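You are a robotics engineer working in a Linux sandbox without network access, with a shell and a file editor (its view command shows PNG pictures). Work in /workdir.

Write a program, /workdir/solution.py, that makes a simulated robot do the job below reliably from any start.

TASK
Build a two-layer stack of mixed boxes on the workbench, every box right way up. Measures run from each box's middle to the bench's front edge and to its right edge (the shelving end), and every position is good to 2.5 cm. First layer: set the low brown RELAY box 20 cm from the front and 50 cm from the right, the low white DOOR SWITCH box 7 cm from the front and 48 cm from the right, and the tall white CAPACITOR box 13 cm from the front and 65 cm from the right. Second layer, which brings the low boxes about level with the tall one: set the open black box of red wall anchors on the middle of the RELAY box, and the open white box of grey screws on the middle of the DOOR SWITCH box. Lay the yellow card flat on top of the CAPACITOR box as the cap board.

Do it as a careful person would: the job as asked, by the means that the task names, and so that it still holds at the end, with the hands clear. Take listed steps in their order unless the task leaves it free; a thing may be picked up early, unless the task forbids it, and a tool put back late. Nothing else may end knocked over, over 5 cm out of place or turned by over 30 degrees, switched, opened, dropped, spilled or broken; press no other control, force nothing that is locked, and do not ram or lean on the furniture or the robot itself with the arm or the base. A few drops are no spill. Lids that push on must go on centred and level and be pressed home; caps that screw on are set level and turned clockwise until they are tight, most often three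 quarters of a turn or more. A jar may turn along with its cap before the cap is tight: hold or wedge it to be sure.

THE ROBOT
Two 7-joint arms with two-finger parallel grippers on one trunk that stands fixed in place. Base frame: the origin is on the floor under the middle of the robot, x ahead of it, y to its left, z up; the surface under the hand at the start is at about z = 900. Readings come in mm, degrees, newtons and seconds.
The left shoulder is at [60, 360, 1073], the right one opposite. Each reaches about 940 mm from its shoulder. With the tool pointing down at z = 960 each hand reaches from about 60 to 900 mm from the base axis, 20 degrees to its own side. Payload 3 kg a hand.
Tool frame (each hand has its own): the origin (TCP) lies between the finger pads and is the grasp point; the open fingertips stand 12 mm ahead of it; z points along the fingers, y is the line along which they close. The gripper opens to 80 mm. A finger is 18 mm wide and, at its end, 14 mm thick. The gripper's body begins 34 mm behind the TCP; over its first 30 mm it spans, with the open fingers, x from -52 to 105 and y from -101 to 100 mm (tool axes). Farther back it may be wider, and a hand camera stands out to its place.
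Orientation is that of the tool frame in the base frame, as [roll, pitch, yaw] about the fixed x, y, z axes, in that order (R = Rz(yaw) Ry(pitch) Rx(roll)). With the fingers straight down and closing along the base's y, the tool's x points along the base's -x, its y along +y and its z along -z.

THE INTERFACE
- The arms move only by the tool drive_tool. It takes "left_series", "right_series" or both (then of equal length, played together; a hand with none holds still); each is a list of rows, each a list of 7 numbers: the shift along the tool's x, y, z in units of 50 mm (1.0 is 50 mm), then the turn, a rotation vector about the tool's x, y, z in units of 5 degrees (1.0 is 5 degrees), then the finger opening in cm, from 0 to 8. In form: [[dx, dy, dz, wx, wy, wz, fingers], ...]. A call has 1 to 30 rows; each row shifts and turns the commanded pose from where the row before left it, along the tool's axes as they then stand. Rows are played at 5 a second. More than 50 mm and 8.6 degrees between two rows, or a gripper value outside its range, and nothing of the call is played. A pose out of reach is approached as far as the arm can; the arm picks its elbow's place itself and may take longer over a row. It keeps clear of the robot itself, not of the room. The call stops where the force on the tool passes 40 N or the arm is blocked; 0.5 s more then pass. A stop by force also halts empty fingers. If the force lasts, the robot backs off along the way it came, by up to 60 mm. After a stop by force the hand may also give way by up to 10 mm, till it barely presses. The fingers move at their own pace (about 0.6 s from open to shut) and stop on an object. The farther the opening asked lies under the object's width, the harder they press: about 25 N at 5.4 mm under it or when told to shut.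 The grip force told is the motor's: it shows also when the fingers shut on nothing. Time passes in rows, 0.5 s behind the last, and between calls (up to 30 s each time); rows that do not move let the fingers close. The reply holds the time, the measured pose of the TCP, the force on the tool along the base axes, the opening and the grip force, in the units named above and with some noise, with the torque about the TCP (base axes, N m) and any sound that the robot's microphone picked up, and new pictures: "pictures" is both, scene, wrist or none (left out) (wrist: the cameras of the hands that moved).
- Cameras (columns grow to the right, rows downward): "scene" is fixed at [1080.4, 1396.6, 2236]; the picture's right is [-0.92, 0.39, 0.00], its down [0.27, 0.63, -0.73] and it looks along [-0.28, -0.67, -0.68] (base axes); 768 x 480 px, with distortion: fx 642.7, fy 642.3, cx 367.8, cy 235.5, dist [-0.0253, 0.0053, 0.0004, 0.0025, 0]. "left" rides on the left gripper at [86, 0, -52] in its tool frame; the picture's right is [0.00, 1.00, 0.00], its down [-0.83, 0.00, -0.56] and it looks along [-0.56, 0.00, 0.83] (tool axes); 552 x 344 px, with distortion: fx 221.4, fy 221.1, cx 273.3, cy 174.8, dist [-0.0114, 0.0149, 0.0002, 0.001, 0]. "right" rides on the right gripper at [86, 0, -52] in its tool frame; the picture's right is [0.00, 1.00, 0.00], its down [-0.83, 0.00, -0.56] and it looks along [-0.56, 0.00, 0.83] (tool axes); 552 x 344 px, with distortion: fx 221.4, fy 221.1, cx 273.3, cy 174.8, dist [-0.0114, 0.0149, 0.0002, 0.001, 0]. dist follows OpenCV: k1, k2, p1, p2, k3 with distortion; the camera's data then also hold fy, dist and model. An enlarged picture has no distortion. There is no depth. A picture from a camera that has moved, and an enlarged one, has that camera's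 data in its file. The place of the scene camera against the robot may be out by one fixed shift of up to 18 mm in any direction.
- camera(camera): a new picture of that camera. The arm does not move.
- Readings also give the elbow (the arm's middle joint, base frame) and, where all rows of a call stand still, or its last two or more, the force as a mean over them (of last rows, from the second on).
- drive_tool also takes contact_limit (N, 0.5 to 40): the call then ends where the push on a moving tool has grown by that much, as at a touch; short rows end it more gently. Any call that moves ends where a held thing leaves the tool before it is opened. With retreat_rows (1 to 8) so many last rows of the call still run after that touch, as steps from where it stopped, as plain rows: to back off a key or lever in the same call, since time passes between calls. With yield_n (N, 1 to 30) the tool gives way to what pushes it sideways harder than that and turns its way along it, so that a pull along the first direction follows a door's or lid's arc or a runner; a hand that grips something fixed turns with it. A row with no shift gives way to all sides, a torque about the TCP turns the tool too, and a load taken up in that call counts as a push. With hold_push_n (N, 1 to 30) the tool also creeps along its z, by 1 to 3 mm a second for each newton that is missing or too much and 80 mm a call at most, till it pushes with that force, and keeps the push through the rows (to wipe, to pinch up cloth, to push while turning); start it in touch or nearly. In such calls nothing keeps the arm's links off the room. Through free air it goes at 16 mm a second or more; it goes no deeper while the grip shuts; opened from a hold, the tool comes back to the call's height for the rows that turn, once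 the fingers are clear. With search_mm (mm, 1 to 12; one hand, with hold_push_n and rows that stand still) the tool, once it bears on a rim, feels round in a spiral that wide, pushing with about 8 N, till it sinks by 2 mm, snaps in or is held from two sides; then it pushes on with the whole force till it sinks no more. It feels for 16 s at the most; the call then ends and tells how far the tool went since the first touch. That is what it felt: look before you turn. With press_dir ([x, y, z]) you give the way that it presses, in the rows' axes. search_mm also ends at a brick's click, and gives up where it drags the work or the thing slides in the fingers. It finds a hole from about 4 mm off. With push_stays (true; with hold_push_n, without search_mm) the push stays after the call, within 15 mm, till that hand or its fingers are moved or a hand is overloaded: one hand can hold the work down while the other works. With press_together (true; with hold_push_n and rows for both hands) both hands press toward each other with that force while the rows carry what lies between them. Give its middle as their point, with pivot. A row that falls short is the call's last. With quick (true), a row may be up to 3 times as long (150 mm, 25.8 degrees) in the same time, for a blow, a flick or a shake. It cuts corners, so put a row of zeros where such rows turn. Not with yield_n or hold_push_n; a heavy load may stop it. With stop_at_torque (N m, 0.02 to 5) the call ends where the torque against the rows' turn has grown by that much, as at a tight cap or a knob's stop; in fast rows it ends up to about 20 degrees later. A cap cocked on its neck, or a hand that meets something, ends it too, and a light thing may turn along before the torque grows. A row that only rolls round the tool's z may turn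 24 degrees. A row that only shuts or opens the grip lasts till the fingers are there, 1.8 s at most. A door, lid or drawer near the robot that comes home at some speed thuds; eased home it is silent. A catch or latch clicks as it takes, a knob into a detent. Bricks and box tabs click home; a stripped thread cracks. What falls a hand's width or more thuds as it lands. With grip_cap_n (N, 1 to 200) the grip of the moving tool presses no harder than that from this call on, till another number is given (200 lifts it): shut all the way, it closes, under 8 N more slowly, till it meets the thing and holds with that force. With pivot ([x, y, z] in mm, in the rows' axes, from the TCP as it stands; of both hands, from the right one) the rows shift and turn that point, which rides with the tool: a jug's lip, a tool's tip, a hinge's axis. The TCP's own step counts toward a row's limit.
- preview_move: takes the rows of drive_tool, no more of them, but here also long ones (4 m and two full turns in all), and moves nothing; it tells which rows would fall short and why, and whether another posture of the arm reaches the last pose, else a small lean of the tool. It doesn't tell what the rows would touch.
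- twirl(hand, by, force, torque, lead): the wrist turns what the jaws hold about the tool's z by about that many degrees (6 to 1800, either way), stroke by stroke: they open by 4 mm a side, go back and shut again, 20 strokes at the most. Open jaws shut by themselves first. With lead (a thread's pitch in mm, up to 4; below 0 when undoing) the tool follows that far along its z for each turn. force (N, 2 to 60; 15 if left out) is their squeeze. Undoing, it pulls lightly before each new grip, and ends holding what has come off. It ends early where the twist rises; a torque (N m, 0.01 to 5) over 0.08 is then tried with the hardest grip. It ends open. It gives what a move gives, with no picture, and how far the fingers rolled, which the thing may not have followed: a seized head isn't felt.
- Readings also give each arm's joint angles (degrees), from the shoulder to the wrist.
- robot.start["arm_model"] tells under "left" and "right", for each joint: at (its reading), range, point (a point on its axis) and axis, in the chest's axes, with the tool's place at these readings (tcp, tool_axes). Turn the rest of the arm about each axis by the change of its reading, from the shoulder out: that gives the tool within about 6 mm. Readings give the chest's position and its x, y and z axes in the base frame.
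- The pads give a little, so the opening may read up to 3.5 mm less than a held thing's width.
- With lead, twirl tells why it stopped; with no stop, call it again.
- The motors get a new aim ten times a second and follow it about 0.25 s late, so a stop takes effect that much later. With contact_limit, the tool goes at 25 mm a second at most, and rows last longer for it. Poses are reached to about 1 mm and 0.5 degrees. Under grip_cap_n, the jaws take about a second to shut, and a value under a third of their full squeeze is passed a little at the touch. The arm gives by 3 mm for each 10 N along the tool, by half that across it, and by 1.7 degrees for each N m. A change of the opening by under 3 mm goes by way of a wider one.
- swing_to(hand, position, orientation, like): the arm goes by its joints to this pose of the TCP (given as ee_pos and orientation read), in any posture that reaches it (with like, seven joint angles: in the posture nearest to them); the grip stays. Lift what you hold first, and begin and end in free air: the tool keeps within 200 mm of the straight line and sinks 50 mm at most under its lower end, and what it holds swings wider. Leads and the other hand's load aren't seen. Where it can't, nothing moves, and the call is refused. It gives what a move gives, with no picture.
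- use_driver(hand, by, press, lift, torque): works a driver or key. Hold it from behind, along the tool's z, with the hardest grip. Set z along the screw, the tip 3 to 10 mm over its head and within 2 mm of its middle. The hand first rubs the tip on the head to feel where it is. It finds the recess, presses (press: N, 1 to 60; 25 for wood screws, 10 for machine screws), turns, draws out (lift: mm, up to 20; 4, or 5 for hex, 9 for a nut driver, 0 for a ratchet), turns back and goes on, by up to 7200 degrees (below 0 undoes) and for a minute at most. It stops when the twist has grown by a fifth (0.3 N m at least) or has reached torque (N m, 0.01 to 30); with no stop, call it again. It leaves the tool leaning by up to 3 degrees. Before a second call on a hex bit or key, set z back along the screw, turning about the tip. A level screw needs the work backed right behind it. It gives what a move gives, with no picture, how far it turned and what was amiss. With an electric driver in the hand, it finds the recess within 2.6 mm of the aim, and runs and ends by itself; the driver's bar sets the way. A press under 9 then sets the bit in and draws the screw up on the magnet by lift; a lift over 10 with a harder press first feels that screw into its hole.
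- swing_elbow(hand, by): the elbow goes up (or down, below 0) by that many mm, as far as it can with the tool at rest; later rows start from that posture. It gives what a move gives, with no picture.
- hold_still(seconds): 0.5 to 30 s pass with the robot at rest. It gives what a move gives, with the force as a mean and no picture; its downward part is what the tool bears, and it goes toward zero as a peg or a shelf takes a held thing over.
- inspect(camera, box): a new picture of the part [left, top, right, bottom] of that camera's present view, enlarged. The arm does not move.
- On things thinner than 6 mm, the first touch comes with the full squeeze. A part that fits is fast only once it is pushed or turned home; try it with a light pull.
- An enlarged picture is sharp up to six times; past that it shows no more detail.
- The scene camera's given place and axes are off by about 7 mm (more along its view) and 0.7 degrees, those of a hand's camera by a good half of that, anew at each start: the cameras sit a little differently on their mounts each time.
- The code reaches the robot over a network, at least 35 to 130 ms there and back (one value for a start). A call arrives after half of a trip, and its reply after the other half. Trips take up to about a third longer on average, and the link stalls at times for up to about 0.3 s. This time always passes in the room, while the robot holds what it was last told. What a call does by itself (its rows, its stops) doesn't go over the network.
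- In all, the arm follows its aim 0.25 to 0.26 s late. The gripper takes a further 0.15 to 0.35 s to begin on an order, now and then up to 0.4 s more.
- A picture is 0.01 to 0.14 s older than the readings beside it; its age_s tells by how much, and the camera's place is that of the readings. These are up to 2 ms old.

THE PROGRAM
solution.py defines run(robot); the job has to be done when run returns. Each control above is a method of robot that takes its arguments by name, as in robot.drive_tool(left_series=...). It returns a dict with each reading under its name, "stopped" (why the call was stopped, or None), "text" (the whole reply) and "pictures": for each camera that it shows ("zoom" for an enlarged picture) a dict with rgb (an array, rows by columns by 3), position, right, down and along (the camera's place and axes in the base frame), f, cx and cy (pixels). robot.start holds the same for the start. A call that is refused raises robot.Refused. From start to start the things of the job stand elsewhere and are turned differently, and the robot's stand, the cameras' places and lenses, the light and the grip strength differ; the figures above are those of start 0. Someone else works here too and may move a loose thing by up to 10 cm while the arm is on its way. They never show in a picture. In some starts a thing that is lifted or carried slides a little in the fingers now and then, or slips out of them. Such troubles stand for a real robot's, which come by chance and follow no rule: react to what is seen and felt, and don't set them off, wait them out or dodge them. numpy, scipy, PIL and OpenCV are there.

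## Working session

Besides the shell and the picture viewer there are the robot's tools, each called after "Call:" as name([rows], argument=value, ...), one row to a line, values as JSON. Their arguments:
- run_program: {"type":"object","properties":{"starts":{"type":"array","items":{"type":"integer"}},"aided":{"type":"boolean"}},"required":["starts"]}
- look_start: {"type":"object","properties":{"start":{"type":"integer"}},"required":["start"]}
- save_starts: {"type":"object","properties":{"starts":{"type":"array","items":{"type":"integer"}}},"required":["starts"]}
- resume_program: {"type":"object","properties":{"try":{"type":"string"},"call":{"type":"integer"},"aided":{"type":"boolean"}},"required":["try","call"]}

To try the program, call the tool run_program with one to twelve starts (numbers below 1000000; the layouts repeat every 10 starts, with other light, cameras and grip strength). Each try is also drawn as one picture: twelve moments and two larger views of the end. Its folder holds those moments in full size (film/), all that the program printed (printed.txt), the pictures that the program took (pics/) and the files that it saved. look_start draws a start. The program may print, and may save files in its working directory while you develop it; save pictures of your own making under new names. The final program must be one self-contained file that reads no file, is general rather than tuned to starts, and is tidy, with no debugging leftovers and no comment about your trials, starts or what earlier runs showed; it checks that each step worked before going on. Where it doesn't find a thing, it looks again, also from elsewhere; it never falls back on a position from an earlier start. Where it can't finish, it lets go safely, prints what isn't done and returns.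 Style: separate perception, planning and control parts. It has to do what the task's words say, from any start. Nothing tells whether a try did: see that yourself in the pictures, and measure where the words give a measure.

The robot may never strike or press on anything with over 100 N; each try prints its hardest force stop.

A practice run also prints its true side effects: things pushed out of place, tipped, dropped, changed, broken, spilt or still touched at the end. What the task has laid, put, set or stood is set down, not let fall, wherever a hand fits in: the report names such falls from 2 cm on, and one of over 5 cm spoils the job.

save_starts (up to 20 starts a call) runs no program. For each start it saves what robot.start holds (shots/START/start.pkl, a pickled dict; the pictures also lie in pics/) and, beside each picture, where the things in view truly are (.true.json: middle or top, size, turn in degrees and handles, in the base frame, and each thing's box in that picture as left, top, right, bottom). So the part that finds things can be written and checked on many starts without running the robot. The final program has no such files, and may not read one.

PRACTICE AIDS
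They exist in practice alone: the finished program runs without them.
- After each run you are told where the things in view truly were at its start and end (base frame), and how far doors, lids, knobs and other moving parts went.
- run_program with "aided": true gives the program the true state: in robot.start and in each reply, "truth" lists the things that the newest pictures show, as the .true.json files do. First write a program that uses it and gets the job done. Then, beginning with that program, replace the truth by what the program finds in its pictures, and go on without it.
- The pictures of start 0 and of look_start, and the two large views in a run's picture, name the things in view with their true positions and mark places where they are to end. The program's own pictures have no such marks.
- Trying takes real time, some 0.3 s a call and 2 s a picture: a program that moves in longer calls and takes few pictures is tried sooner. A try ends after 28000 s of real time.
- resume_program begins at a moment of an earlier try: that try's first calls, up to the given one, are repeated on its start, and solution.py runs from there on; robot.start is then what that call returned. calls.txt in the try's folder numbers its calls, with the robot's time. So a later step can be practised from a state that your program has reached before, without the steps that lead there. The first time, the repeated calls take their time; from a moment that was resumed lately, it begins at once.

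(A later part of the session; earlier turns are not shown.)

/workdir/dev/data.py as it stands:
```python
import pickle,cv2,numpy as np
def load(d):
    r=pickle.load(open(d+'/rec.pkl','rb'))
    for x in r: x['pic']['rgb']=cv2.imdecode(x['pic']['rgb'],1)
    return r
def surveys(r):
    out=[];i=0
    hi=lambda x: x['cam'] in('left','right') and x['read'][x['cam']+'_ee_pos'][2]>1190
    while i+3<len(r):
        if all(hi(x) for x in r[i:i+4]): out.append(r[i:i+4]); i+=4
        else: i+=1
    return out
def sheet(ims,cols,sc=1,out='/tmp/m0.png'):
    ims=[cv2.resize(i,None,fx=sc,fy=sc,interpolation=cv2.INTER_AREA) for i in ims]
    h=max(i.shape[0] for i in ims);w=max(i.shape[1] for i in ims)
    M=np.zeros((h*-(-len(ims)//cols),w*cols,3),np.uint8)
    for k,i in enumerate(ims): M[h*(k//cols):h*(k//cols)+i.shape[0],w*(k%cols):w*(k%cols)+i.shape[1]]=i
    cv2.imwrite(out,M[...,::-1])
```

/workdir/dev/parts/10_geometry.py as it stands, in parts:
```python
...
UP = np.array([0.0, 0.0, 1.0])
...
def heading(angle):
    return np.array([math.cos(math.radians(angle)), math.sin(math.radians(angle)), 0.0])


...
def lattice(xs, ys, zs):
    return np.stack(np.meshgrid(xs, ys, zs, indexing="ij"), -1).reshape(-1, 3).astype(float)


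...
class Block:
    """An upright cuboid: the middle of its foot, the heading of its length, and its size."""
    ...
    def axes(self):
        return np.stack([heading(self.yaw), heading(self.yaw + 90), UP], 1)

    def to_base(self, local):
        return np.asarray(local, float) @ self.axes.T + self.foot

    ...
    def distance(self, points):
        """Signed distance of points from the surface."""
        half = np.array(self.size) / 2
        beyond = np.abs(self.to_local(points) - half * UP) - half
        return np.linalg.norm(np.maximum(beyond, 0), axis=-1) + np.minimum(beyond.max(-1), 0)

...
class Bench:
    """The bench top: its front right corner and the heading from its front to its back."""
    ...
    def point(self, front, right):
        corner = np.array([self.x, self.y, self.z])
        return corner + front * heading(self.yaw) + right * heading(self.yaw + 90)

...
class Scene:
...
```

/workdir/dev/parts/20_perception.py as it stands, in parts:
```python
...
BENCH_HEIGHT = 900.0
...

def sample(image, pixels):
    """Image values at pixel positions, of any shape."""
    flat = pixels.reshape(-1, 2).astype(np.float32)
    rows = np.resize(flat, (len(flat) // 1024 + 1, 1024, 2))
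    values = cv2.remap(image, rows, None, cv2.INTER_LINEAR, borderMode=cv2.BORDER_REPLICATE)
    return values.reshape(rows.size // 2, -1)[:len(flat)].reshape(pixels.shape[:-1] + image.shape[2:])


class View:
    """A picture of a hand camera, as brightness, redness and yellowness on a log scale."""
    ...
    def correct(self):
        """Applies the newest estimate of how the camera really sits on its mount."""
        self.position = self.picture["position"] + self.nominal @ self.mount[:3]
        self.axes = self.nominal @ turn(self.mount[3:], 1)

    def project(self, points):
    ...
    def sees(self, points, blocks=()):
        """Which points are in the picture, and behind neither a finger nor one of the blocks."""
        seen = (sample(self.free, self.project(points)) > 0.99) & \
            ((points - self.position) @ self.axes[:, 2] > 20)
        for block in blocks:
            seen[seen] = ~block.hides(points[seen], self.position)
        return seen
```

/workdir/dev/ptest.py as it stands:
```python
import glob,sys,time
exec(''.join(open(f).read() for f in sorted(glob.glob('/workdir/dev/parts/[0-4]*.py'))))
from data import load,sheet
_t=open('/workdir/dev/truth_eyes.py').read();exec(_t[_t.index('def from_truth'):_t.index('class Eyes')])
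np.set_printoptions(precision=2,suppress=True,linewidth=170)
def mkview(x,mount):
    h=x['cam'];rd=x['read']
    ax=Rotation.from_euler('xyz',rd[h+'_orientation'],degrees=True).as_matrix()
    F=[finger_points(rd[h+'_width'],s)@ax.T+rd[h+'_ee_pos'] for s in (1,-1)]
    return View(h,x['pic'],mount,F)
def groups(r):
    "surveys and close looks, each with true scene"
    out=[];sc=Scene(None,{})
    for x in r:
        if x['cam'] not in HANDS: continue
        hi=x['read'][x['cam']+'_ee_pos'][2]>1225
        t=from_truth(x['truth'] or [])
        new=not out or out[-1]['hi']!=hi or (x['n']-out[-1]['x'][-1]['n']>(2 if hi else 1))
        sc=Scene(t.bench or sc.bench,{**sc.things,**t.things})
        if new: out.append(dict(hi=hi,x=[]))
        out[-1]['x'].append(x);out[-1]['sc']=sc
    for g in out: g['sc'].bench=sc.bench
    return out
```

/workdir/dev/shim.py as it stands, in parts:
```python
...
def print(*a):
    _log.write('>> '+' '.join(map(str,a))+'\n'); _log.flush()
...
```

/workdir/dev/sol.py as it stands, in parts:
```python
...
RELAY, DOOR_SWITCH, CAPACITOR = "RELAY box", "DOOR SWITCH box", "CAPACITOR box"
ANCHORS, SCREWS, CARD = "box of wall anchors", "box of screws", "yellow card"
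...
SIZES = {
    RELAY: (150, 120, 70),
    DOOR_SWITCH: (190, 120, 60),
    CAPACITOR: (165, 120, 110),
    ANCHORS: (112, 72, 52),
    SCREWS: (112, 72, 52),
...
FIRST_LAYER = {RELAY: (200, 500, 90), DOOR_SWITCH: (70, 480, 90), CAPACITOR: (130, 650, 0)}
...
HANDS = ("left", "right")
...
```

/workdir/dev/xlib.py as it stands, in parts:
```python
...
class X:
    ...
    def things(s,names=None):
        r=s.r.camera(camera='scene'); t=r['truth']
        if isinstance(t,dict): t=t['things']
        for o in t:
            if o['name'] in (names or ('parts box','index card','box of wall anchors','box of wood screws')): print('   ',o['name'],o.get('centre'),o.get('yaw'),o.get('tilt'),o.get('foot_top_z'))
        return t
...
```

View /tmp/m0.png

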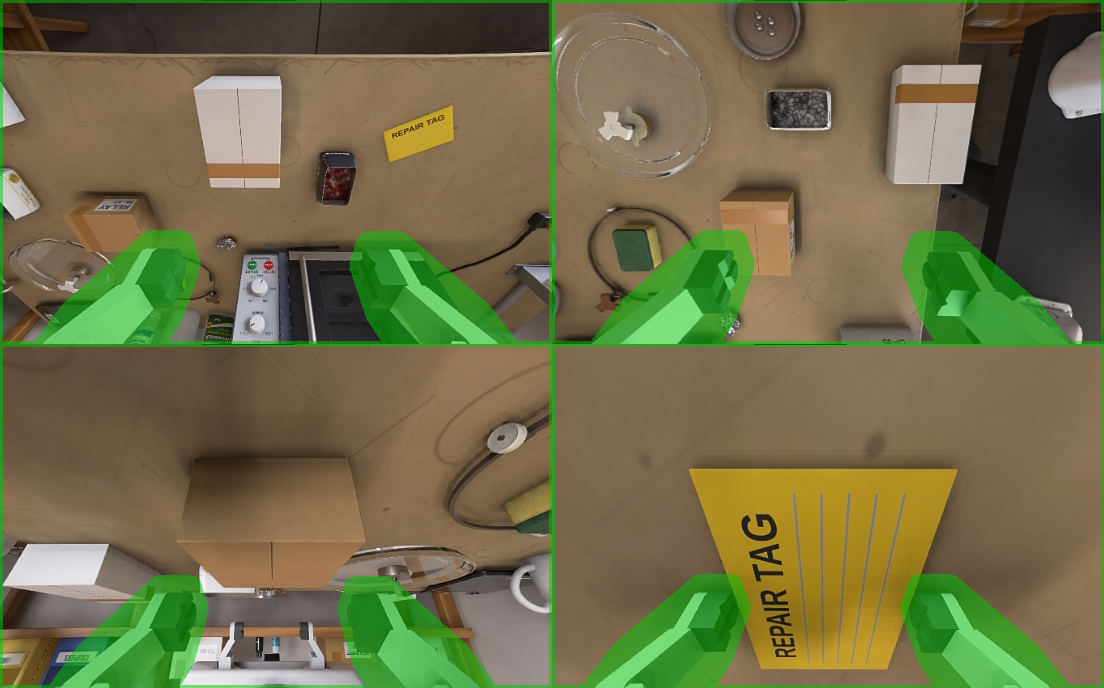

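```bash
cd /workdir/dev && cat > cache.py <<'E'
exec(open('/workdir/dev/ptest.py').read())
def runs(pat='00[56]_start*'):
    for d in sorted(glob.glob('/workdir/runs/'+pat)):
        yield d.split('/')[-1],groups(load(d))
E
python - <<'E'
exec(open('/workdir/dev/cache.py').read())
import collections
S=collections.defaultdict(list);Pm=collections.defaultdict(list)
for name,G in runs():
    for g in G:
        if not g['hi']: continue
        sc=g['sc']
        for x in g['x']:
            v=mkview(x,np.zeros(6))
            for n,b in sc.things.items():
                P=b.to_base(lattice(np.linspace(-.38,.38,9)*b.size[0],np.linspace(-.33,.33,7)*b.size[1],[b.size[2]]))
                ok=v.sees(P,[o for o in sc.things.values() if o is not b])
                if ok.sum()>30:
                    c=sample(v.colours,v.project(P[ok]));S[n].append(np.median(c,0));Pm[n].append(c)
            P=sc.bench.point(0,0)+lattice(range(20,420,40),range(20,1200,40),[0]);ok=v.sees(P,sc.things.values())
            Pm['bench'].append(sample(v.colours,v.project(P[ok])));S['bench'].append(np.zeros(3))
            P=sc.bench.point(0,0)+lattice(range(20,520,20),range(-80,-15,10),[0]);ok=v.sees(P,sc.things.values())
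            if ok.any(): Pm['shelf'].append(sample(v.colours,v.project(P[ok])));S['shelf'].append(np.median(Pm['shelf'][-1],0))
for n in S:
    print(n,len(S[n]));print(' view medians 1,10,50,90,99%',*np.percentile(S[n],[1,10,50,90,99],axis=0).T);print(' pixels 5,25,50,75,95',*np.percentile(np.vstack(Pm[n]),[5,25,50,75,95],axis=0).T)
im=np.zeros((500,1400,3),np.uint8)
for k,(n,col) in enumerate(zip(S,[(255,128,0),(255,255,255),(0,255,255),(255,0,0),(128,128,255),(255,255,0),(0,200,0),(255,0,255)])):
    c=np.vstack(Pm[n]);c=c[np.random.permutation(len(c))[:4000]];print(n,col)
    for l,a,b in c:
        cv2.circle(im,(int(250+250*a),int(380-200*b)),0,col);cv2.circle(im,(int(1150+180*l),int(380-200*b)),0,col)
sheet([im],1)
E
```

```text
RELAY box 355
 view medians 1,10,50,90,99% [-0.13 -0.03  0.06  0.17  0.23] [0.05 0.08 0.1  0.11 0.12] [0.09 0.1  0.13 0.14 0.16]
 pixels 5,25,50,75,95 [-0.11 -0.01  0.04  0.13  0.2 ] [0.07 0.09 0.1  0.12 0.2 ] [0.09 0.11 0.13 0.15 0.36]
CAPACITOR box 407
 view medians 1,10,50,90,99% [0.14 0.25 0.36 0.45 0.54] [-0.17 -0.13 -0.11 -0.09 -0.08] [-0.27 -0.25 -0.23 -0.22 -0.21]
 pixels 5,25,50,75,95 [-0.08  0.22  0.33  0.39  0.48] [-0.14 -0.12 -0.1  -0.07  0.2 ] [-0.26 -0.24 -0.23 -0.19  0.36]
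yellow card 354
 view medians 1,10,50,90,99% [0.1  0.29 0.38 0.46 0.61] [-0.1  -0.05 -0.    0.03  0.05] [0.29 0.58 0.76 0.86 0.93]
 pixels 5,25,50,75,95 [0.01 0.29 0.36 0.41 0.5 ] [-0.07 -0.02 -0.    0.02  0.04] [0.45 0.65 0.76 0.85 0.97]
bench 716
 view medians 1,10,50,90,99% [0. 0. 0. 0. 0.] [0. 0. 0. 0. 0.] [0. 0. 0. 0. 0.]
 pixels 5,25,50,75,95 [-0.35 -0.1  -0.01  0.05  0.17] [-0.02 -0.01  0.    0.01  0.04] [-0.05 -0.01  0.    0.02  0.06]
DOOR SWITCH box 308
 view medians 1,10,50,90,99% [0.18 0.26 0.39 0.47 0.54] [-0.15 -0.13 -0.11 -0.1  -0.09] [-0.27 -0.24 -0.23 -0.22 -0.21]
 pixels 5,25,50,75,95 [-0.01  0.29  0.38  0.43  0.49] [-0.14 -0.12 -0.11 -0.1   0.17] [-0.25 -0.24 -0.23 -0.22  0.23]
box of screws 376
 view medians 1,10,50,90,99% [-1.05 -0.89 -0.67 -0.53 -0.39] [-0.14 -0.13 -0.11 -0.09 -0.07] [-0.27 -0.26 -0.23 -0.21 -0.15]
 pixels 5,25,50,75,95 [-1.51 -0.98 -0.67 -0.44 -0.15] [-0.15 -0.13 -0.11 -0.07 -0.  ] [-0.29 -0.26 -0.24 -0.17 -0.08]
shelf 291
 view medians 1,10,50,90,99% [-0.97 -0.78 -0.63 -0.51 -0.35] [0.17 0.24 0.26 0.29 0.32] [0.06 0.24 0.27 0.34 0.38]
 pixels 5,25,50,75,95 [-1.31 -0.83 -0.65 -0.51 -0.11] [-0.38  0.15  0.26  0.29  0.35] [-0.26 -0.08  0.27  0.33  0.4 ]
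box of wall anchors 418
 view medians 1,10,50,90,99% [-1.42 -1.26 -1.01 -0.86 -0.76] [0.01 0.06 0.29 0.41 0.54] [-0.24 -0.22 -0.19 -0.11 -0.07]
 pixels 5,25,50,75,95 [-1.73 -1.28 -1.01 -0.76 -0.35] [-0.05  0.08  0.28  0.49  0.77] [-0.28 -0.22 -0.19 -0.13 -0.02]
RELAY box (255, 128, 0)
CAPACITOR box (255, 255, 255)
yellow card (0, 255, 255)
bench (255, 0, 0)
DOOR SWITCH box (128, 128, 255)
box of screws (255, 255, 0)
shelf (0, 200, 0)
box of wall anchors (255, 0, 255)
```

View /tmp/m0.png

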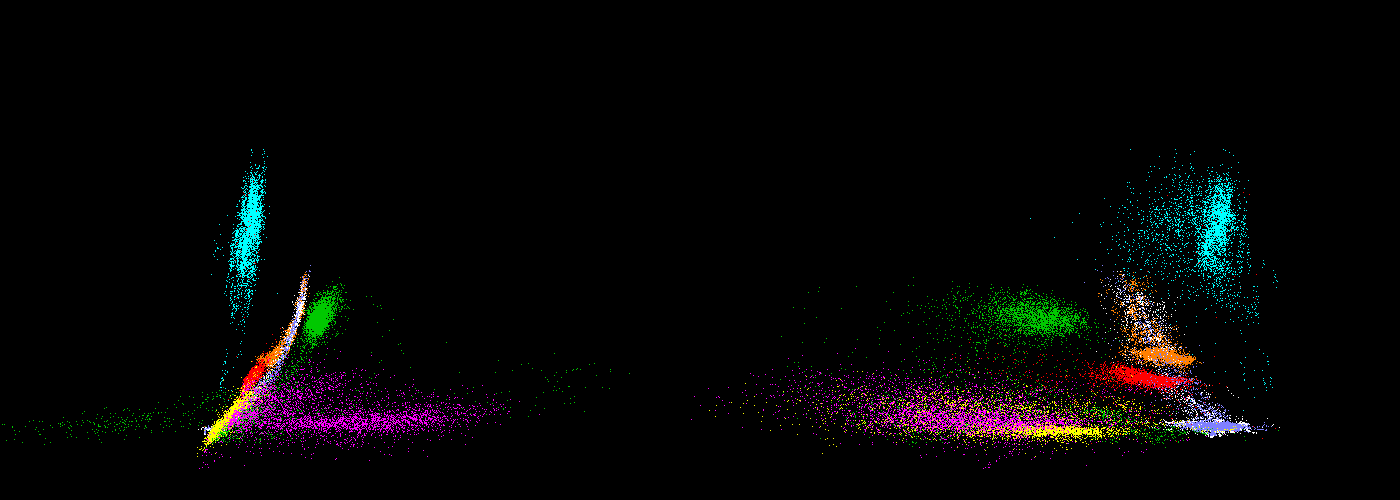

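```bash
cd /workdir/dev && python - <<'E'
p='parts/20_perception.py';s=open(p).read()
s=s.replace('''

def sample(image, pixels):''','''
# Ranges of brightness, redness and yellowness, each measured against the bench's own.
COLOURS = {
    "bench": ((-0.5, 0.3), (-0.04, 0.04), (-0.07, 0.05)),
    "brown": ((-0.3, 0.4), (0.07, 0.25), (0.08, 0.45)),
    "white": ((0.1, 1.2), (-0.22, -0.06), (-0.4, -0.16)),
    "yellow": ((-0.1, 1.0), (-0.14, 0.09), (0.3, 1.6)),
    "red": ((-2.6, -0.5), (0.04, 1.3), (-0.4, 0.0)),
    "grey": ((-2.2, -0.2), (-0.22, -0.04), (-0.4, -0.12)),
}
COLOUR_SLACK = np.array([0.2, 0.04, 0.06], np.float32)
TOP_COLOUR = {RELAY: "brown", DOOR_SWITCH: "white", CAPACITOR: "white",
              ANCHORS: "red", SCREWS: "grey", CARD: "yellow"}
EDGE_WEIGHTS = np.array([0.8, 2.0, 1.4], np.float32)
FAINTEST_EDGE = 0.05
MAP_STEP = 4.0


def sample(image, pixels):''')
s+='''
    def shows(self, colour, points):
        """How well the picture has a colour at each of the points, from 0 to 1."""
        values = sample(self.colours, self.project(points))
        low, high = np.array(COLOURS[colour], np.float32).T
        beyond = np.maximum(np.maximum(low - values, values - high), 0) / COLOUR_SLACK
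        return np.maximum(1 - beyond.sum(-1), 0)

    def edges(self, points, directions, radius):
        """Looks for an edge along each of the directions, within a radius of its point.

        Returns how far across it lies, in pixels (NaN where there is none), and how many
        pixels a point moves that way for each mm along the base axes.
        """
        pixels = self.project(points)
        slopes = self.project(points[:, None] + 0.1 * np.eye(3)) * 10 - pixels[:, None] * 10
        along = np.einsum("ni,nij->nj", directions, slopes)
        along /= np.linalg.norm(along, axis=1, keepdims=True) + 1e-9
        across = along[:, ::-1] * [1, -1]
        slopes = np.einsum("nij,nj->ni", slopes, across)
        step = np.maximum(radius * np.linalg.norm(slopes, axis=1), 2.0) / 8
        steps = np.arange(-9, 10)

        def profile(shift):
            line = pixels[:, None] + (step[:, None] * steps + shift[:, None])[..., None] * across[:, None]
            return sum(sample(self.colours, line + k * along[:, None]) for k in (-1.5, 0, 1.5)) / 3

        half = np.maximum(step, 1.0)
        strength = np.linalg.norm((profile(half) - profile(-half)) * EDGE_WEIGHTS, axis=2)
        before, middle, after = strength[:, :-2], strength[:, 1:-1], strength[:, 2:]
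        peaks = (middle >= before) & (middle > after) & (middle > FAINTEST_EDGE)
        best = (peaks * np.sqrt(middle) * np.exp(-(steps[1:-1] / 8) ** 2)).argmax(1)
        before, middle, after = (a[np.arange(len(best)), best] for a in (before, middle, after))
        fine = (after - before) / (2 * np.maximum(2 * middle - before - after, 1e-6))
        return np.where(peaks.any(1), (steps[1:-1][best] + fine) * step, np.nan), slopes


def outline(name, thing):
    """Points along the edges of a thing or of the bench, and the directions of those edges."""
    if isinstance(thing, Bench):
        lines = [(thing.point(0, 0), thing.point(0, 1200)), (thing.point(0, 0), thing.point(520, 0))]
    else:
        length, width, height = RIMS.get(name, thing.size)
        foot = thing.to_base(np.array([[1, 1, 0], [-1, 1, 0], [-1, -1, 0], [1, -1, 0]])
                             * [length / 2, width / 2, 0])
        top = foot + height * UP
        lines = list(zip(top, np.roll(top, 1, 0)))
        if name in FIRST_LAYER:
            lines += list(zip(foot, top)) + list(zip(foot, np.roll(foot, 1, 0)))
    points, directions = [], []
    for a, b in lines:
        length = np.linalg.norm(b - a)
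        far = np.linspace(9, length - 9, min(40, int(length / 10)))
        points += [a + (b - a) * part for part in far / length]
        directions += [(b - a) / length] * len(far)
    return np.array(points), np.array(directions)


RIMS = {ANCHORS: (108, 68, 50), SCREWS: (108, 68, 50)}


def edge_matches(view, name, thing, blocks, radius):
    """The visible points of an outline, their directions, and what View.edges finds there."""
    points, directions = outline(name, thing)
    seen = view.sees(points, blocks + [thing] * (name in FIRST_LAYER))
    return (points[seen], directions[seen], *view.edges(points[seen], directions[seen], radius))


def gauss_newton(blocks, prior, drift):
    """One robust step from (rows, misses, noise) blocks, held by a prior on each unknown."""
    normal, pull = np.diag(prior ** -2.0), -drift / prior ** 2
    for rows, misses, noise in blocks:
        weights = 0.25 / (noise ** 2 + misses ** 2)
        normal += rows.T @ (rows * weights[:, None])
        pull += rows.T @ (misses * weights)
    return np.linalg.solve(normal, pull)


def moved(thing, dx, dy, dyaw, dz=0.0):
    return replace(thing, x=thing.x + dx, y=thing.y + dy, z=thing.z + dz, yaw=thing.yaw + dyaw)


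def edge_equations(view, name, thing, blocks, radius):
    """How the edges found bear on a thing's x, y, yaw and z and on the camera's mount."""
    points, _, misses, slopes = edge_matches(view, name, thing, blocks, radius)
    found = ~np.isnan(misses)
    points, misses, slopes = points[found], misses[found], slopes[found]
    swing = np.radians(np.cross(points - [thing.x, thing.y, 0], slopes)[:, 2:])
    twist = np.radians(np.cross(points - view.position, slopes))
    rows = np.hstack([slopes[:, :2], swing, slopes[:, 2:], -slopes @ view.nominal, -twist @ view.nominal])
    rough = radius / 8 + (1.0 if name in RIMS else 0.0)
    return rows, misses, 0.4 + rough * np.linalg.norm(slopes, axis=1)


def refine(views, name, thing, blocks, radii=(14, 9, 6, 4, 3)):
    """Fits a thing's place and turn to the edges near its outline."""
    for radius in radii:
        equations = [edge_equations(view, name, thing, blocks, radius) for view in views]
        step = gauss_newton([(rows[:, :3], misses, noise) for rows, misses, noise in equations],
                            np.array([10.0, 10.0, 6.0]), np.zeros(3))
        thing = moved(thing, *step)
    return thing


def calibrate(views, mounts, scene):
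    """Fits the cameras' mounts together with the bench and all that was found on it."""
    items = {"bench": scene.bench, **scene.things}
    prior = np.r_[[3.0] * 3, [0.3] * 3, [3.0] * 3, [0.3] * 3, 3.0, [20.0] * 3 * len(items)]
    for radius in (12, 9, 6, 4, 3, 3):
        equations = []
        for (index, name), view in itertools.product(enumerate(items), views):
            blocks = [block for other, block in items.items() if other not in (name, "bench")]
            rows, misses, noise = edge_equations(view, name, items[name], blocks, radius)
            wide = np.zeros((len(rows), len(prior)))
            first = 6 * HANDS.index(view.hand)
            wide[:, np.r_[13 + 3 * index:16 + 3 * index, 12, first:first + 6]] = rows
            equations.append((wide, misses, noise))
        drift = np.r_[mounts["left"], mounts["right"], items["bench"].z - BENCH_HEIGHT]
        step = gauss_newton(equations, prior, np.pad(drift, (0, len(prior) - 13)))
        for hand, change in zip(HANDS, step[:12].reshape(2, 6)):
            mounts[hand] += change
        for view in views:
            view.correct()
        items = {name: moved(item, *change, step[12])
                 for (name, item), change in zip(items.items(), step[13:].reshape(-1, 3))}
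    return Scene(items.pop("bench"), items)


def colour_votes(views, colour, points, blocks):
    """For each point, how many views see it, and how many of them see the colour there."""
    seen, votes = np.zeros((2, len(points)), np.float32)
    for view in views:
        visible = view.sees(points, blocks)
        seen += visible
        votes[visible] += view.shows(colour, points[visible])
    return seen, votes


def colour_map(views, colour, area, blocks):
    """Evidence for a colour over the top of an area, from -1 to 1, and the map's places."""
    xs, ys = (np.arange(-side / 2, side / 2, MAP_STEP) for side in area.size[:2])
    points = area.to_base(lattice(xs, ys, [area.size[2]]))
    seen, votes = colour_votes(views, colour, points, blocks)
    shape = (len(xs), len(ys))
    return ((2 * votes - seen) / (seen + 0.5)).reshape(shape), points.reshape(*shape, 3)


def find_bench(views):
    """The front right corner and the heading that best divide bench from not bench."""
    options = []
    for yaw in range(-12, 13, 3):
        area = Block(620, -100, BENCH_HEIGHT, yaw, (760, 1500, 0))
        evidence, places = colour_map(views, "bench", area, [])
        gain = (evidence + 0.3 * np.abs(evidence))[::-1, ::-1].cumsum(0).cumsum(1)[::-1, ::-1]
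        corner = places[np.unravel_index(gain.argmax(), gain.shape)]
        bench = refine(views, "bench", Bench(*corner, yaw), [], (25, 14, 9))
        options.append((edge_support(views, "bench", bench, [], 8), bench))
    return max(options, key=lambda option: option[0])


def guesses(views, name, area, blocks, count):
    """The likeliest places for a thing that stands in an area, by the colour of its top."""
    size = SIZES[name]
    evidence, places = colour_map(views, TOP_COLOUR[name], replace(
        area, size=(*area.size[:2], size[2])), blocks)
    span = np.arange(-32, 33) * MAP_STEP
    offsets = lattice(span, span, [0]).reshape(len(span), len(span), 3)
    yaws = np.arange(-90, 90, 7.5)
    scores = []
    for yaw in yaws:
        outside = Block(0, 0, -50, yaw, (*size[:2], 100)).distance(offsets)
        top, ring = outside < -2, (outside > 2) & (outside < 16)
        scores.append(cv2.filter2D(evidence, -1, top / top.sum() - 0.5 * ring / ring.sum(),
                                   borderType=cv2.BORDER_CONSTANT))
    best, turns = np.max(scores, 0), np.argmax(scores, 0)
    found = []
    for _ in range(count):
        peak = np.unravel_index(best.argmax(), best.shape)
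        if best[peak] > 0.1:
            found.append(Block(*places[peak][:2], area.z, area.yaw + yaws[turns[peak]], size))
        best[np.linalg.norm(places - places[peak], axis=2) < 50] = 0
    return found


def edge_support(views, name, thing, blocks, radius):
    """The share of an outline that lies on edges; of length and width, the poorer one."""
    hits, counts = np.zeros((2, 2))
    for view in views:
        _, directions, misses, _ = edge_matches(view, name, thing, blocks, radius)
        for k, axis in enumerate((heading(thing.yaw), heading(thing.yaw + 90))):
            bearing = np.abs(directions @ axis) < 0.5
            hits[k] += (~np.isnan(misses[bearing])).sum()
            counts[k] += bearing.sum()
    return (hits / (counts + 2)).min()


def colour_support(views, name, thing, blocks):
    parts = np.linspace(-0.42, 0.42, 11)
    points = thing.to_base(lattice(parts * thing.size[0], parts * thing.size[1], [thing.size[2]]))
    seen, votes = colour_votes(views, TOP_COLOUR[name], points, blocks)
    return votes.sum() / (seen.sum() + 10)
'''
open(p,'w').write(s)
E
cat > t1.py <<'E'
exec(open('/workdir/dev/cache.py').read())
for name,G in runs('006_start2*'):
    g=G[0];sc=g['sc'];mounts={h:np.zeros(6) for h in HANDS}
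    V=[mkview(x,mounts[x['cam']]) for x in g['x']]
    t=time.time();q,b=find_bench(V);t1=time.time()-t
    s2=calibrate(V,mounts,Scene(b,sc.things))
    print(name,round(t1,1),round(time.time()-t-t1,1),round(q,2),np.array([b.x-sc.bench.x,b.y-sc.bench.y,b.yaw]),'->',np.array([s2.bench.x-sc.bench.x,s2.bench.y-sc.bench.y,s2.bench.z-900,s2.bench.yaw]),mounts['left'],mounts['right'])
    print('    ',*[np.array([s2.things[n].x-sc.things[n].x,s2.things[n].y-sc.things[n].y,s2.things[n].yaw-sc.things[n].yaw]).round(1) for n in SIZES])
E
python t1.py
```

```text
006_start20 0.6 0.3 0.91 [ 5.67 -1.5   0.  ] -> [1.27 1.78 1.15 0.1 ] [-4.93  2.24 -0.91 -0.04  0.16  0.02] [ 2.   -2.83 -1.23  0.13  0.41 -0.15]
     [-0.6  0.   0.2] [0.6 0.6 0.2] [-0.2 -0.4 -0.2] [-8.5  1.8  0.5] [-3.1  0.4 -1. ] [ 0.2 -1.6  0.4]
006_start21 0.5 0.3 0.77 [6.01 5.77 0.01] -> [-2.23  0.14  0.72 -0.04] [ 3.19 -0.14  1.22  0.06  0.07 -0.11] [-2.58 -3.52 -8.7   0.05  0.24 -0.15]
     [-1.2 -0.3  0.1] [-1.6 -0.6 -0. ] [-1.6  0.   0.2] [-4.6  5.4  1.2] [ 2.3 -4.8 -2.1] [-1.6 -0.2  0.3]
006_start22 0.5 0.3 0.88 [ 2.75 -2.03  0.12] -> [-1.36  2.19  1.65 -0.12] [-1.75  2.36 -7.22 -0.04  0.39  0.42] [-0.98 -0.76  4.34 -0.27 -0.11  0.15]
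     [-0.9 -0.2  0.2] [-0.7  0.5 -0. ] [ 0.1 -0.1 -0.1] [-5.8  0.6 -2.6] [-0.8  3.6 -2.2] [ 1.  -1.1 -0.3]
006_start23 0.5 0.2 0.84 [-4.49  0.96 -0.21] -> [-0.13  1.28  0.47  0.05] [ 1.09 -1.42  0.52 -0.03 -0.08 -0.12] [-1.13  0.3   8.59  0.25 -0.32 -0.23]
     [ 0.1 -0.4  0.2] [0.4 0.2 0. ] [ 0.3 -0.2 -0. ] [-2.8  4.6  0.2] [ 0.5 -2.  -2.5] [ 0.5 -1.6 -0. ]
006_start24 0.5 0.2 0.89 [ 1.36 -6.93 -0.11] -> [1.38 0.21 1.26 0.  ] [-4.51  0.77  2.49 -0.46  0.2   0.2 ] [ 4.27  0.07  3.4   0.05  0.11 -0.21]
     [-0.3 -1.3 -0. ] [-0.7  0.1 -0.2] [ 0.5 -0.3 -0.2] [-2.1 -4.7 -2.3] [-8.4  7.1 -1.4] [ 0.5 -3.1  0.6]
006_start25 0.5 0.2 0.45 [42.72 -3.19  2.66] -> [32.27 -6.09  0.81  1.87] [-2.52  1.59  0.52 -0.01  0.19  0.01] [-0.41  1.44  3.76 -0.25 -0.38 -0.24]
     [-0.6 -0.4  0.2] [-0.3 -0.8  0.3] [-1.4 -0.8  0.1] [-1.8 -5.   0.1] [ 1.6 -0.7  4.5] [-2.2 -1.8  0.6]
006_start26 0.5 0.2 0.82 [3.09 1.98 0.28] -> [ 0.82  0.78 -0.04  0.09] [-1.22 -2.64  2.73 -0.15 -0.    0.35] [-0.35 -2.07 -0.81  0.15 -0.11  0.05]
     [-0.1 -0.3  0.2] [0.4 0.1 0. ] [-0.3 -0.7 -0. ] [-6.4  5.8 -0.9] [ 0.  -3.8  0.3] [-0.5 -1.4  0.5]
006_start27 0.5 0.3 0.87 [ 2.43 -7.63  0.08] -> [-1.37 -1.37 -0.9   0.03] [ 5.35 -0.42 -9.3   0.15  0.17  0.2 ] [3.27 2.86 3.84 0.06 0.1  0.31]
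     [-0.9 -0.2  0.2] [-1.3 -0.5 -0.1] [-1.1  0.4 -0.2] [10.8  7.4 -3.1] [-0.4  1.9 -1.7] [-1.  -0.5 -0.1]
006_start28 0.5 0.3 0.9 [-3.35  2.36 -0.16] -> [4.34 2.59 0.96 0.2 ] [-1.27  3.25 -3.65  0.04 -0.    0.28] [ 0.1   3.26  2.29 -0.2  -0.03 -0.01]
     [-0.3  0.8  0.2] [0.2 0.1 0.3] [-1.2  0.5  0.2] [ 7.6  2.3 -3.8] [2.3 3.2 0.7] [-1.3 -0.1  0.6]
006_start29 0.5 0.3 0.38 [-58.22 154.81  -5.58] -> [-58.45 153.76   1.14  -5.38] [-1.53  0.46  7.93 -0.08  0.3  -0.02] [ 0.97 -1.99 -3.95 -0.03  0.27 -0.03]
     [ 0.4 -0.1  0.3] [ 0.5 -0.7  0.2] [-0.4 -0.4  0.1] [-8.8 -5.7 -0.2] [-5.6  0.4 -0.2] [-0.6 -1.9  0.3]
```

```bash
cd /workdir/dev && python - <<'E'
exec(open('/workdir/dev/cache.py').read())
ims=[]
for name,G in runs('006_start2[05489]'):
    g=G[0];sc=g['sc'];mounts={h:np.zeros(6) for h in HANDS}
    V=[mkview(x,mounts[x['cam']]) for x in g['x']]
    area = Block(620, -100, BENCH_HEIGHT, 0, (760, 1500, 0))
    e,p=colour_map(V,'bench',area,[])
    ims.append(np.dstack([(e*127+128).astype(np.uint8)]*3))
    if name.endswith(('25','29')): big=globals().get('big',[])+[cv2.resize(x['pic']['rgb'],(375,234)) for x in g['x']]
sheet(ims+[np.zeros_like(ims[0])]*1+big,6,0.8)
E
```

```text
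(no output)
```

View /tmp/m0.png

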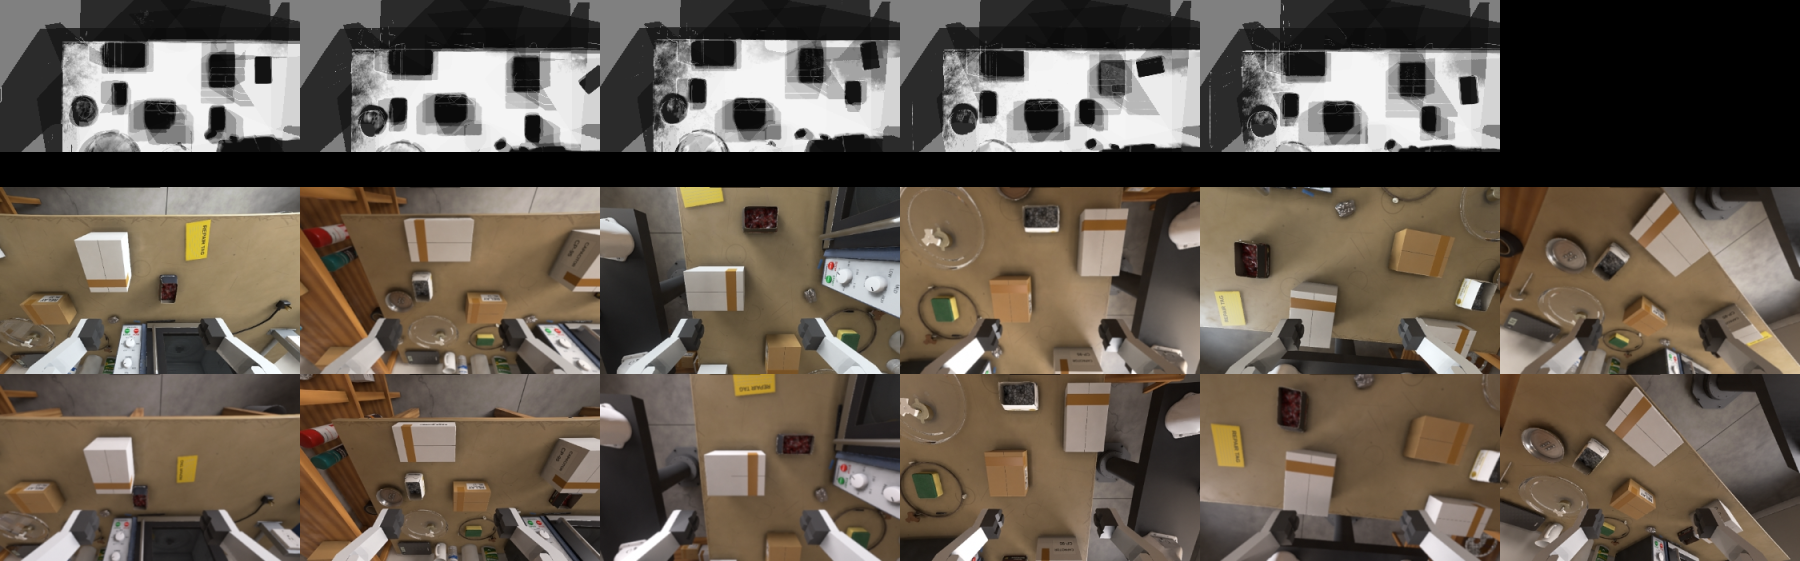

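```bash
cd /workdir/dev && python - <<'E'
p='parts/20_perception.py';s=open(p).read()
a=s.index('def find_bench');b=s.index('def guesses')
s=s[:a]+'''def find_bench(views):
    """The bench whose front and right edges best divide its colour from the surroundings."""
    rise = np.repeat([-1.0, 1.0], 4)
    options = []
    for yaw in range(-12, 13, 2):
        area = Block(620, -100, BENCH_HEIGHT, yaw, (760, 1500, 0))
        evidence, places = colour_map(views, "bench", area, [])
        evidence = np.maximum(evidence, 0)
        fronts = np.correlate(evidence.mean(1), rise, "same")[:100]
        front = fronts.argmax()
        rights = np.correlate(evidence[front:front + 110].mean(0), rise, "same")[:130]
        options.append((fronts.max() + rights.max(), Bench(*places[front, rights.argmax()], yaw)))
    return refine(views, "bench", max(options, key=lambda option: option[0])[1], [], (16, 12, 9))


'''+s[b:]
s=s.replace('"bench": ((-0.5, 0.3), (-0.04, 0.04), (-0.07, 0.05)),','"bench": ((-0.9, 0.4), (-0.05, 0.11), (-0.1, 0.14)),')
open(p,'w').write(s)
E
cat > t2.py <<'E'
exec(open('/workdir/dev/cache.py').read())
import pickle
MT={}
acc={}
zs=(0,15,25,35,40,44,48,52)
for name,G in runs('006_start2*'):
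    g=G[0];sc=g['sc'];mounts={h:np.zeros(6) for h in HANDS}
    V=[mkview(x,mounts[x['cam']]) for x in g['x']]
    b=find_bench(V)
    s2=calibrate(V,mounts,Scene(b,{n:t for n,t in sc.things.items() if n not in RIMS}));MT[name]=mounts
    print(name,np.array([b.x-sc.bench.x,b.y-sc.bench.y,b.yaw]),'->',np.array([s2.bench.x-sc.bench.x,s2.bench.y-sc.bench.y,s2.bench.z-900,s2.bench.yaw]))
    for g in G:
        for x in g['x']:
            v=mkview(x,mounts[x['cam']]);sc=g['sc']
            gx=np.linalg.norm(cv2.Sobel(v.colours*EDGE_WEIGHTS,-1,1,0),axis=2);gy=np.linalg.norm(cv2.Sobel(v.colours*EDGE_WEIGHTS,-1,0,1),axis=2);gm=np.sqrt(np.hypot(gx,gy))
            for n in RIMS:
                t=sc.things[n]
                if t.z>905 and not g['hi']: continue
                for z in zs:
                    P=t.to_base(lattice(np.arange(-75,75.1,1),np.arange(-55,55.1,1),[z]))
                    ok=v.sees(P,[o for k,o in sc.things.items() if k!=n])
                    a=acc.setdefault((n,z),np.zeros((5,len(P))));uv=v.project(P)
                    a[0]+=ok;a[1]+=ok*sample(gm,uv);a[2:]+=ok*sample(x['pic']['rgb'],uv).T
ims=[]
for n in RIMS:
  for kind in (0,1):
    for z in zs:
        a=acc[n,z];e=(a[1]/a[0]).reshape(151,111)
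        im=np.dstack([np.clip((e-.3)*230,0,255).astype(np.uint8)]*3) if kind==0 else np.clip(1.3*(a[2:]/a[0]).T.reshape(151,111,3),0,255).astype(np.uint8)
        im=cv2.resize(im,None,fx=2,fy=2);cv2.rectangle(im,(2*(55-36),2*(75-56)),(2*(55+36)+1,2*(75+56)+1),(0,255,0),1);cv2.putText(im,str(z),(2,14),0,.5,(255,255,0));ims.append(im)
        if kind==0 and z in(44,48,52): print(n,z,'y peaks',np.argmax(e[45:105,:40].mean(0))-55,np.argmax(e[45:105,70:].mean(0))+15,'x peaks',np.argmax(e[:45,35:75].mean(1))-75,np.argmax(e[105:,35:75].mean(1))+30)
sheet(ims,8)
E
python t2.py
```

```text
006_start20 [ 5.45 -1.   -0.04] -> [1.21 1.83 1.33 0.11]
006_start21 [6.15 6.   0.  ] -> [-2.19  0.07  0.72 -0.04]
006_start22 [-0.62 -1.18 -0.05] -> [-1.53  2.11  1.43 -0.1 ]
006_start23 [-4.41  0.95 -0.2 ] -> [-0.1   1.3   0.53  0.05]
006_start24 [ 3.93 -7.81  0.04] -> [1.52 0.64 1.14 0.01]
006_start25 [-3.91  3.78 -0.12] -> [3.6  0.84 1.45 0.19]
006_start26 [3.09 2.03 0.28] -> [ 0.84  0.77 -0.03  0.09]
006_start27 [ 2.72 -7.64  0.08] -> [-1.18 -0.81 -0.94  0.05]
006_start28 [3.15 0.97 0.17] -> [4.46 2.68 0.97 0.2 ]
006_start29 [ 9.72 -4.87  0.46] -> [ 3.67 -0.57  1.6   0.11]
box of wall anchors 44 y peaks -16 15 x peaks -36 36
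box of wall anchors 48 y peaks -17 17 x peaks -42 34
box of wall anchors 52 y peaks -26 29 x peaks -45 46
box of screws 44 y peaks -25 28 x peaks -41 38
box of screws 48 y peaks -26 29 x peaks -46 43
box of screws 52 y peaks -26 29 x peaks -47 52
```

View /tmp/m0.png

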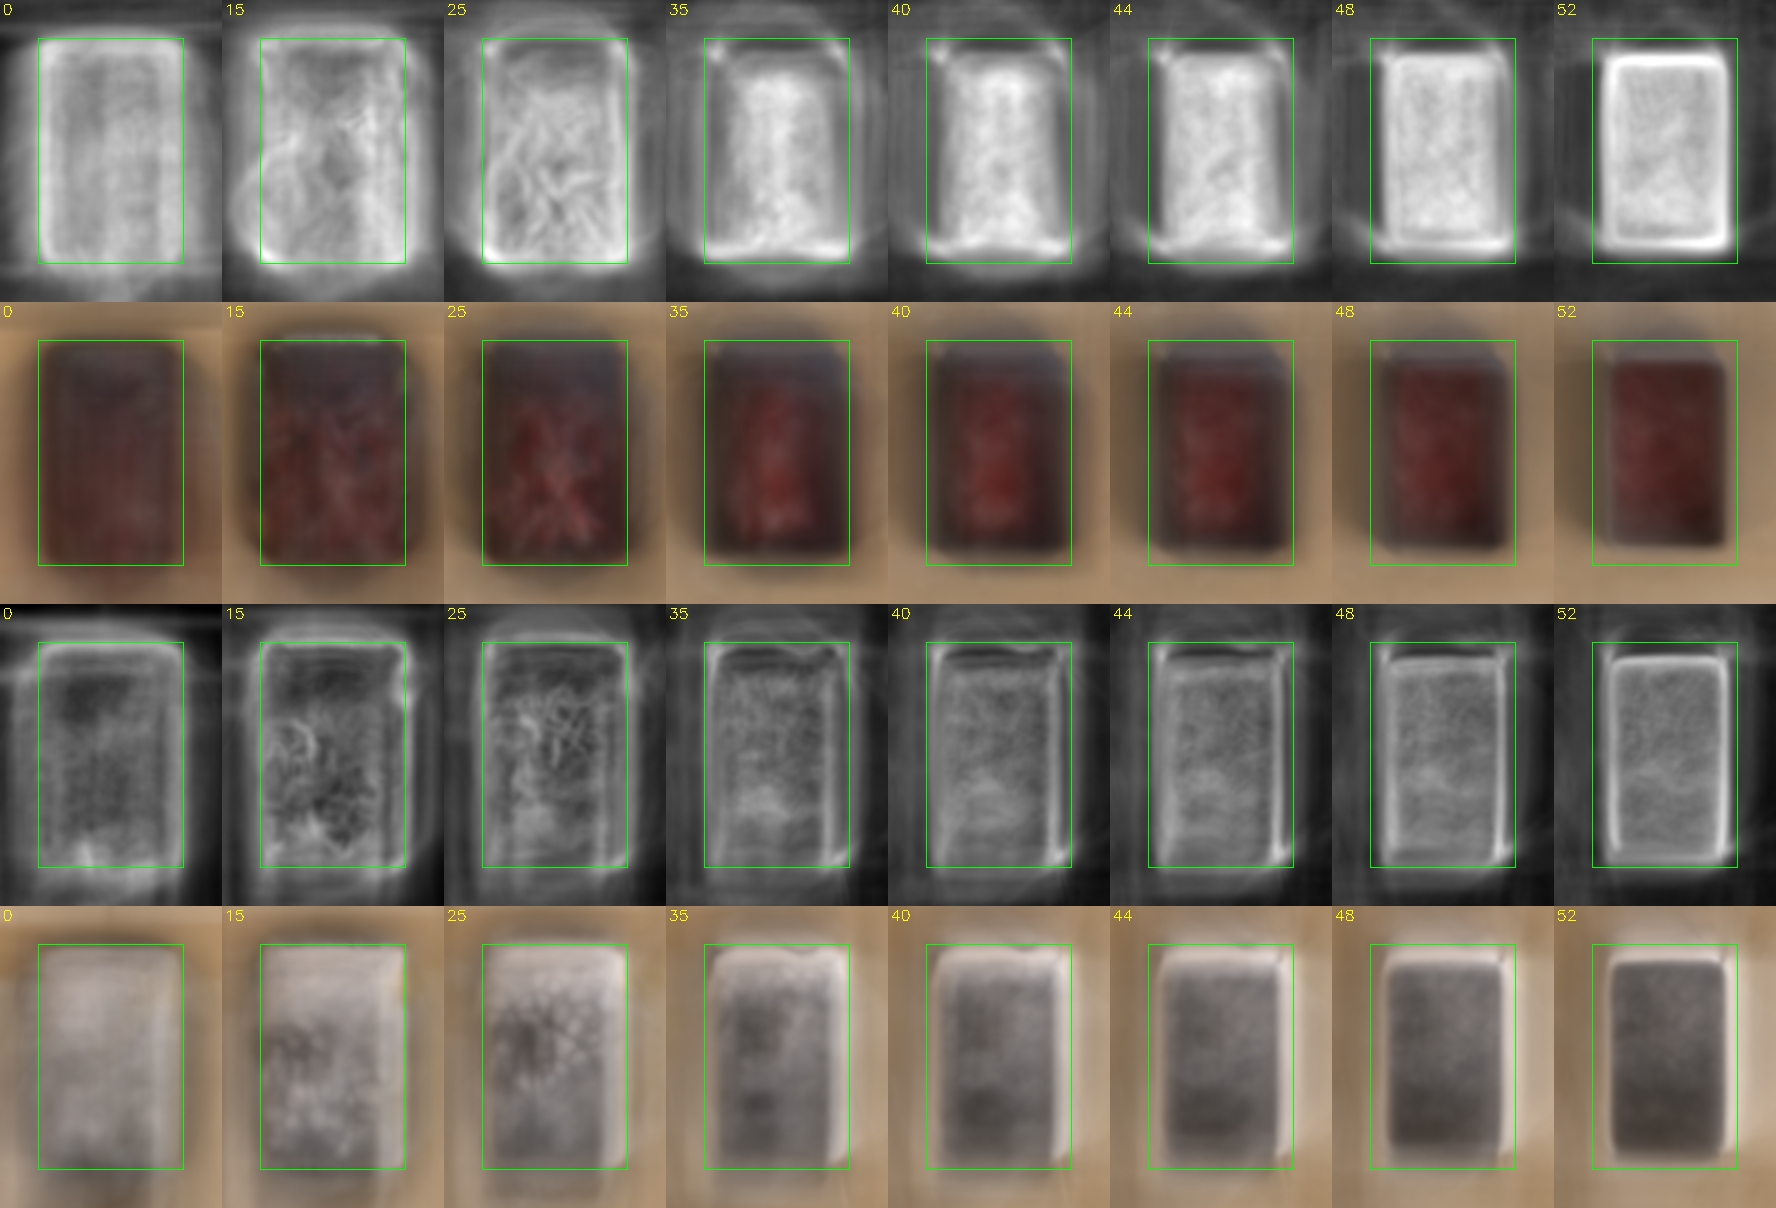

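```bash
cd /workdir/dev && sed -i 's/^zs=.*/zs=(50,52,54,56,58,60,62,64)/; s/z in(44,48,52)/True/; s/^    print(name,np.*$//' t2.py && python t2.py
```

```text
box of wall anchors 50 y peaks -25 19 x peaks -45 32
box of wall anchors 52 y peaks -26 29 x peaks -45 46
box of wall anchors 54 y peaks -27 28 x peaks -46 45
box of wall anchors 56 y peaks -27 27 x peaks -46 45
box of wall anchors 58 y peaks -27 26 x peaks -46 44
box of wall anchors 60 y peaks -26 25 x peaks -47 42
box of wall anchors 62 y peaks -24 23 x peaks -47 37
box of wall anchors 64 y peaks -21 21 x peaks -46 35
box of screws 50 y peaks -26 29 x peaks -47 45
box of screws 52 y peaks -26 29 x peaks -47 52
box of screws 54 y peaks -26 30 x peaks -48 51
box of screws 56 y peaks -26 30 x peaks -49 50
box of screws 58 y peaks -26 30 x peaks -49 49
box of screws 60 y peaks -25 30 x peaks -50 47
box of screws 62 y peaks -24 30 x peaks -52 45
box of screws 64 y peaks -24 30 x peaks -53 43
```

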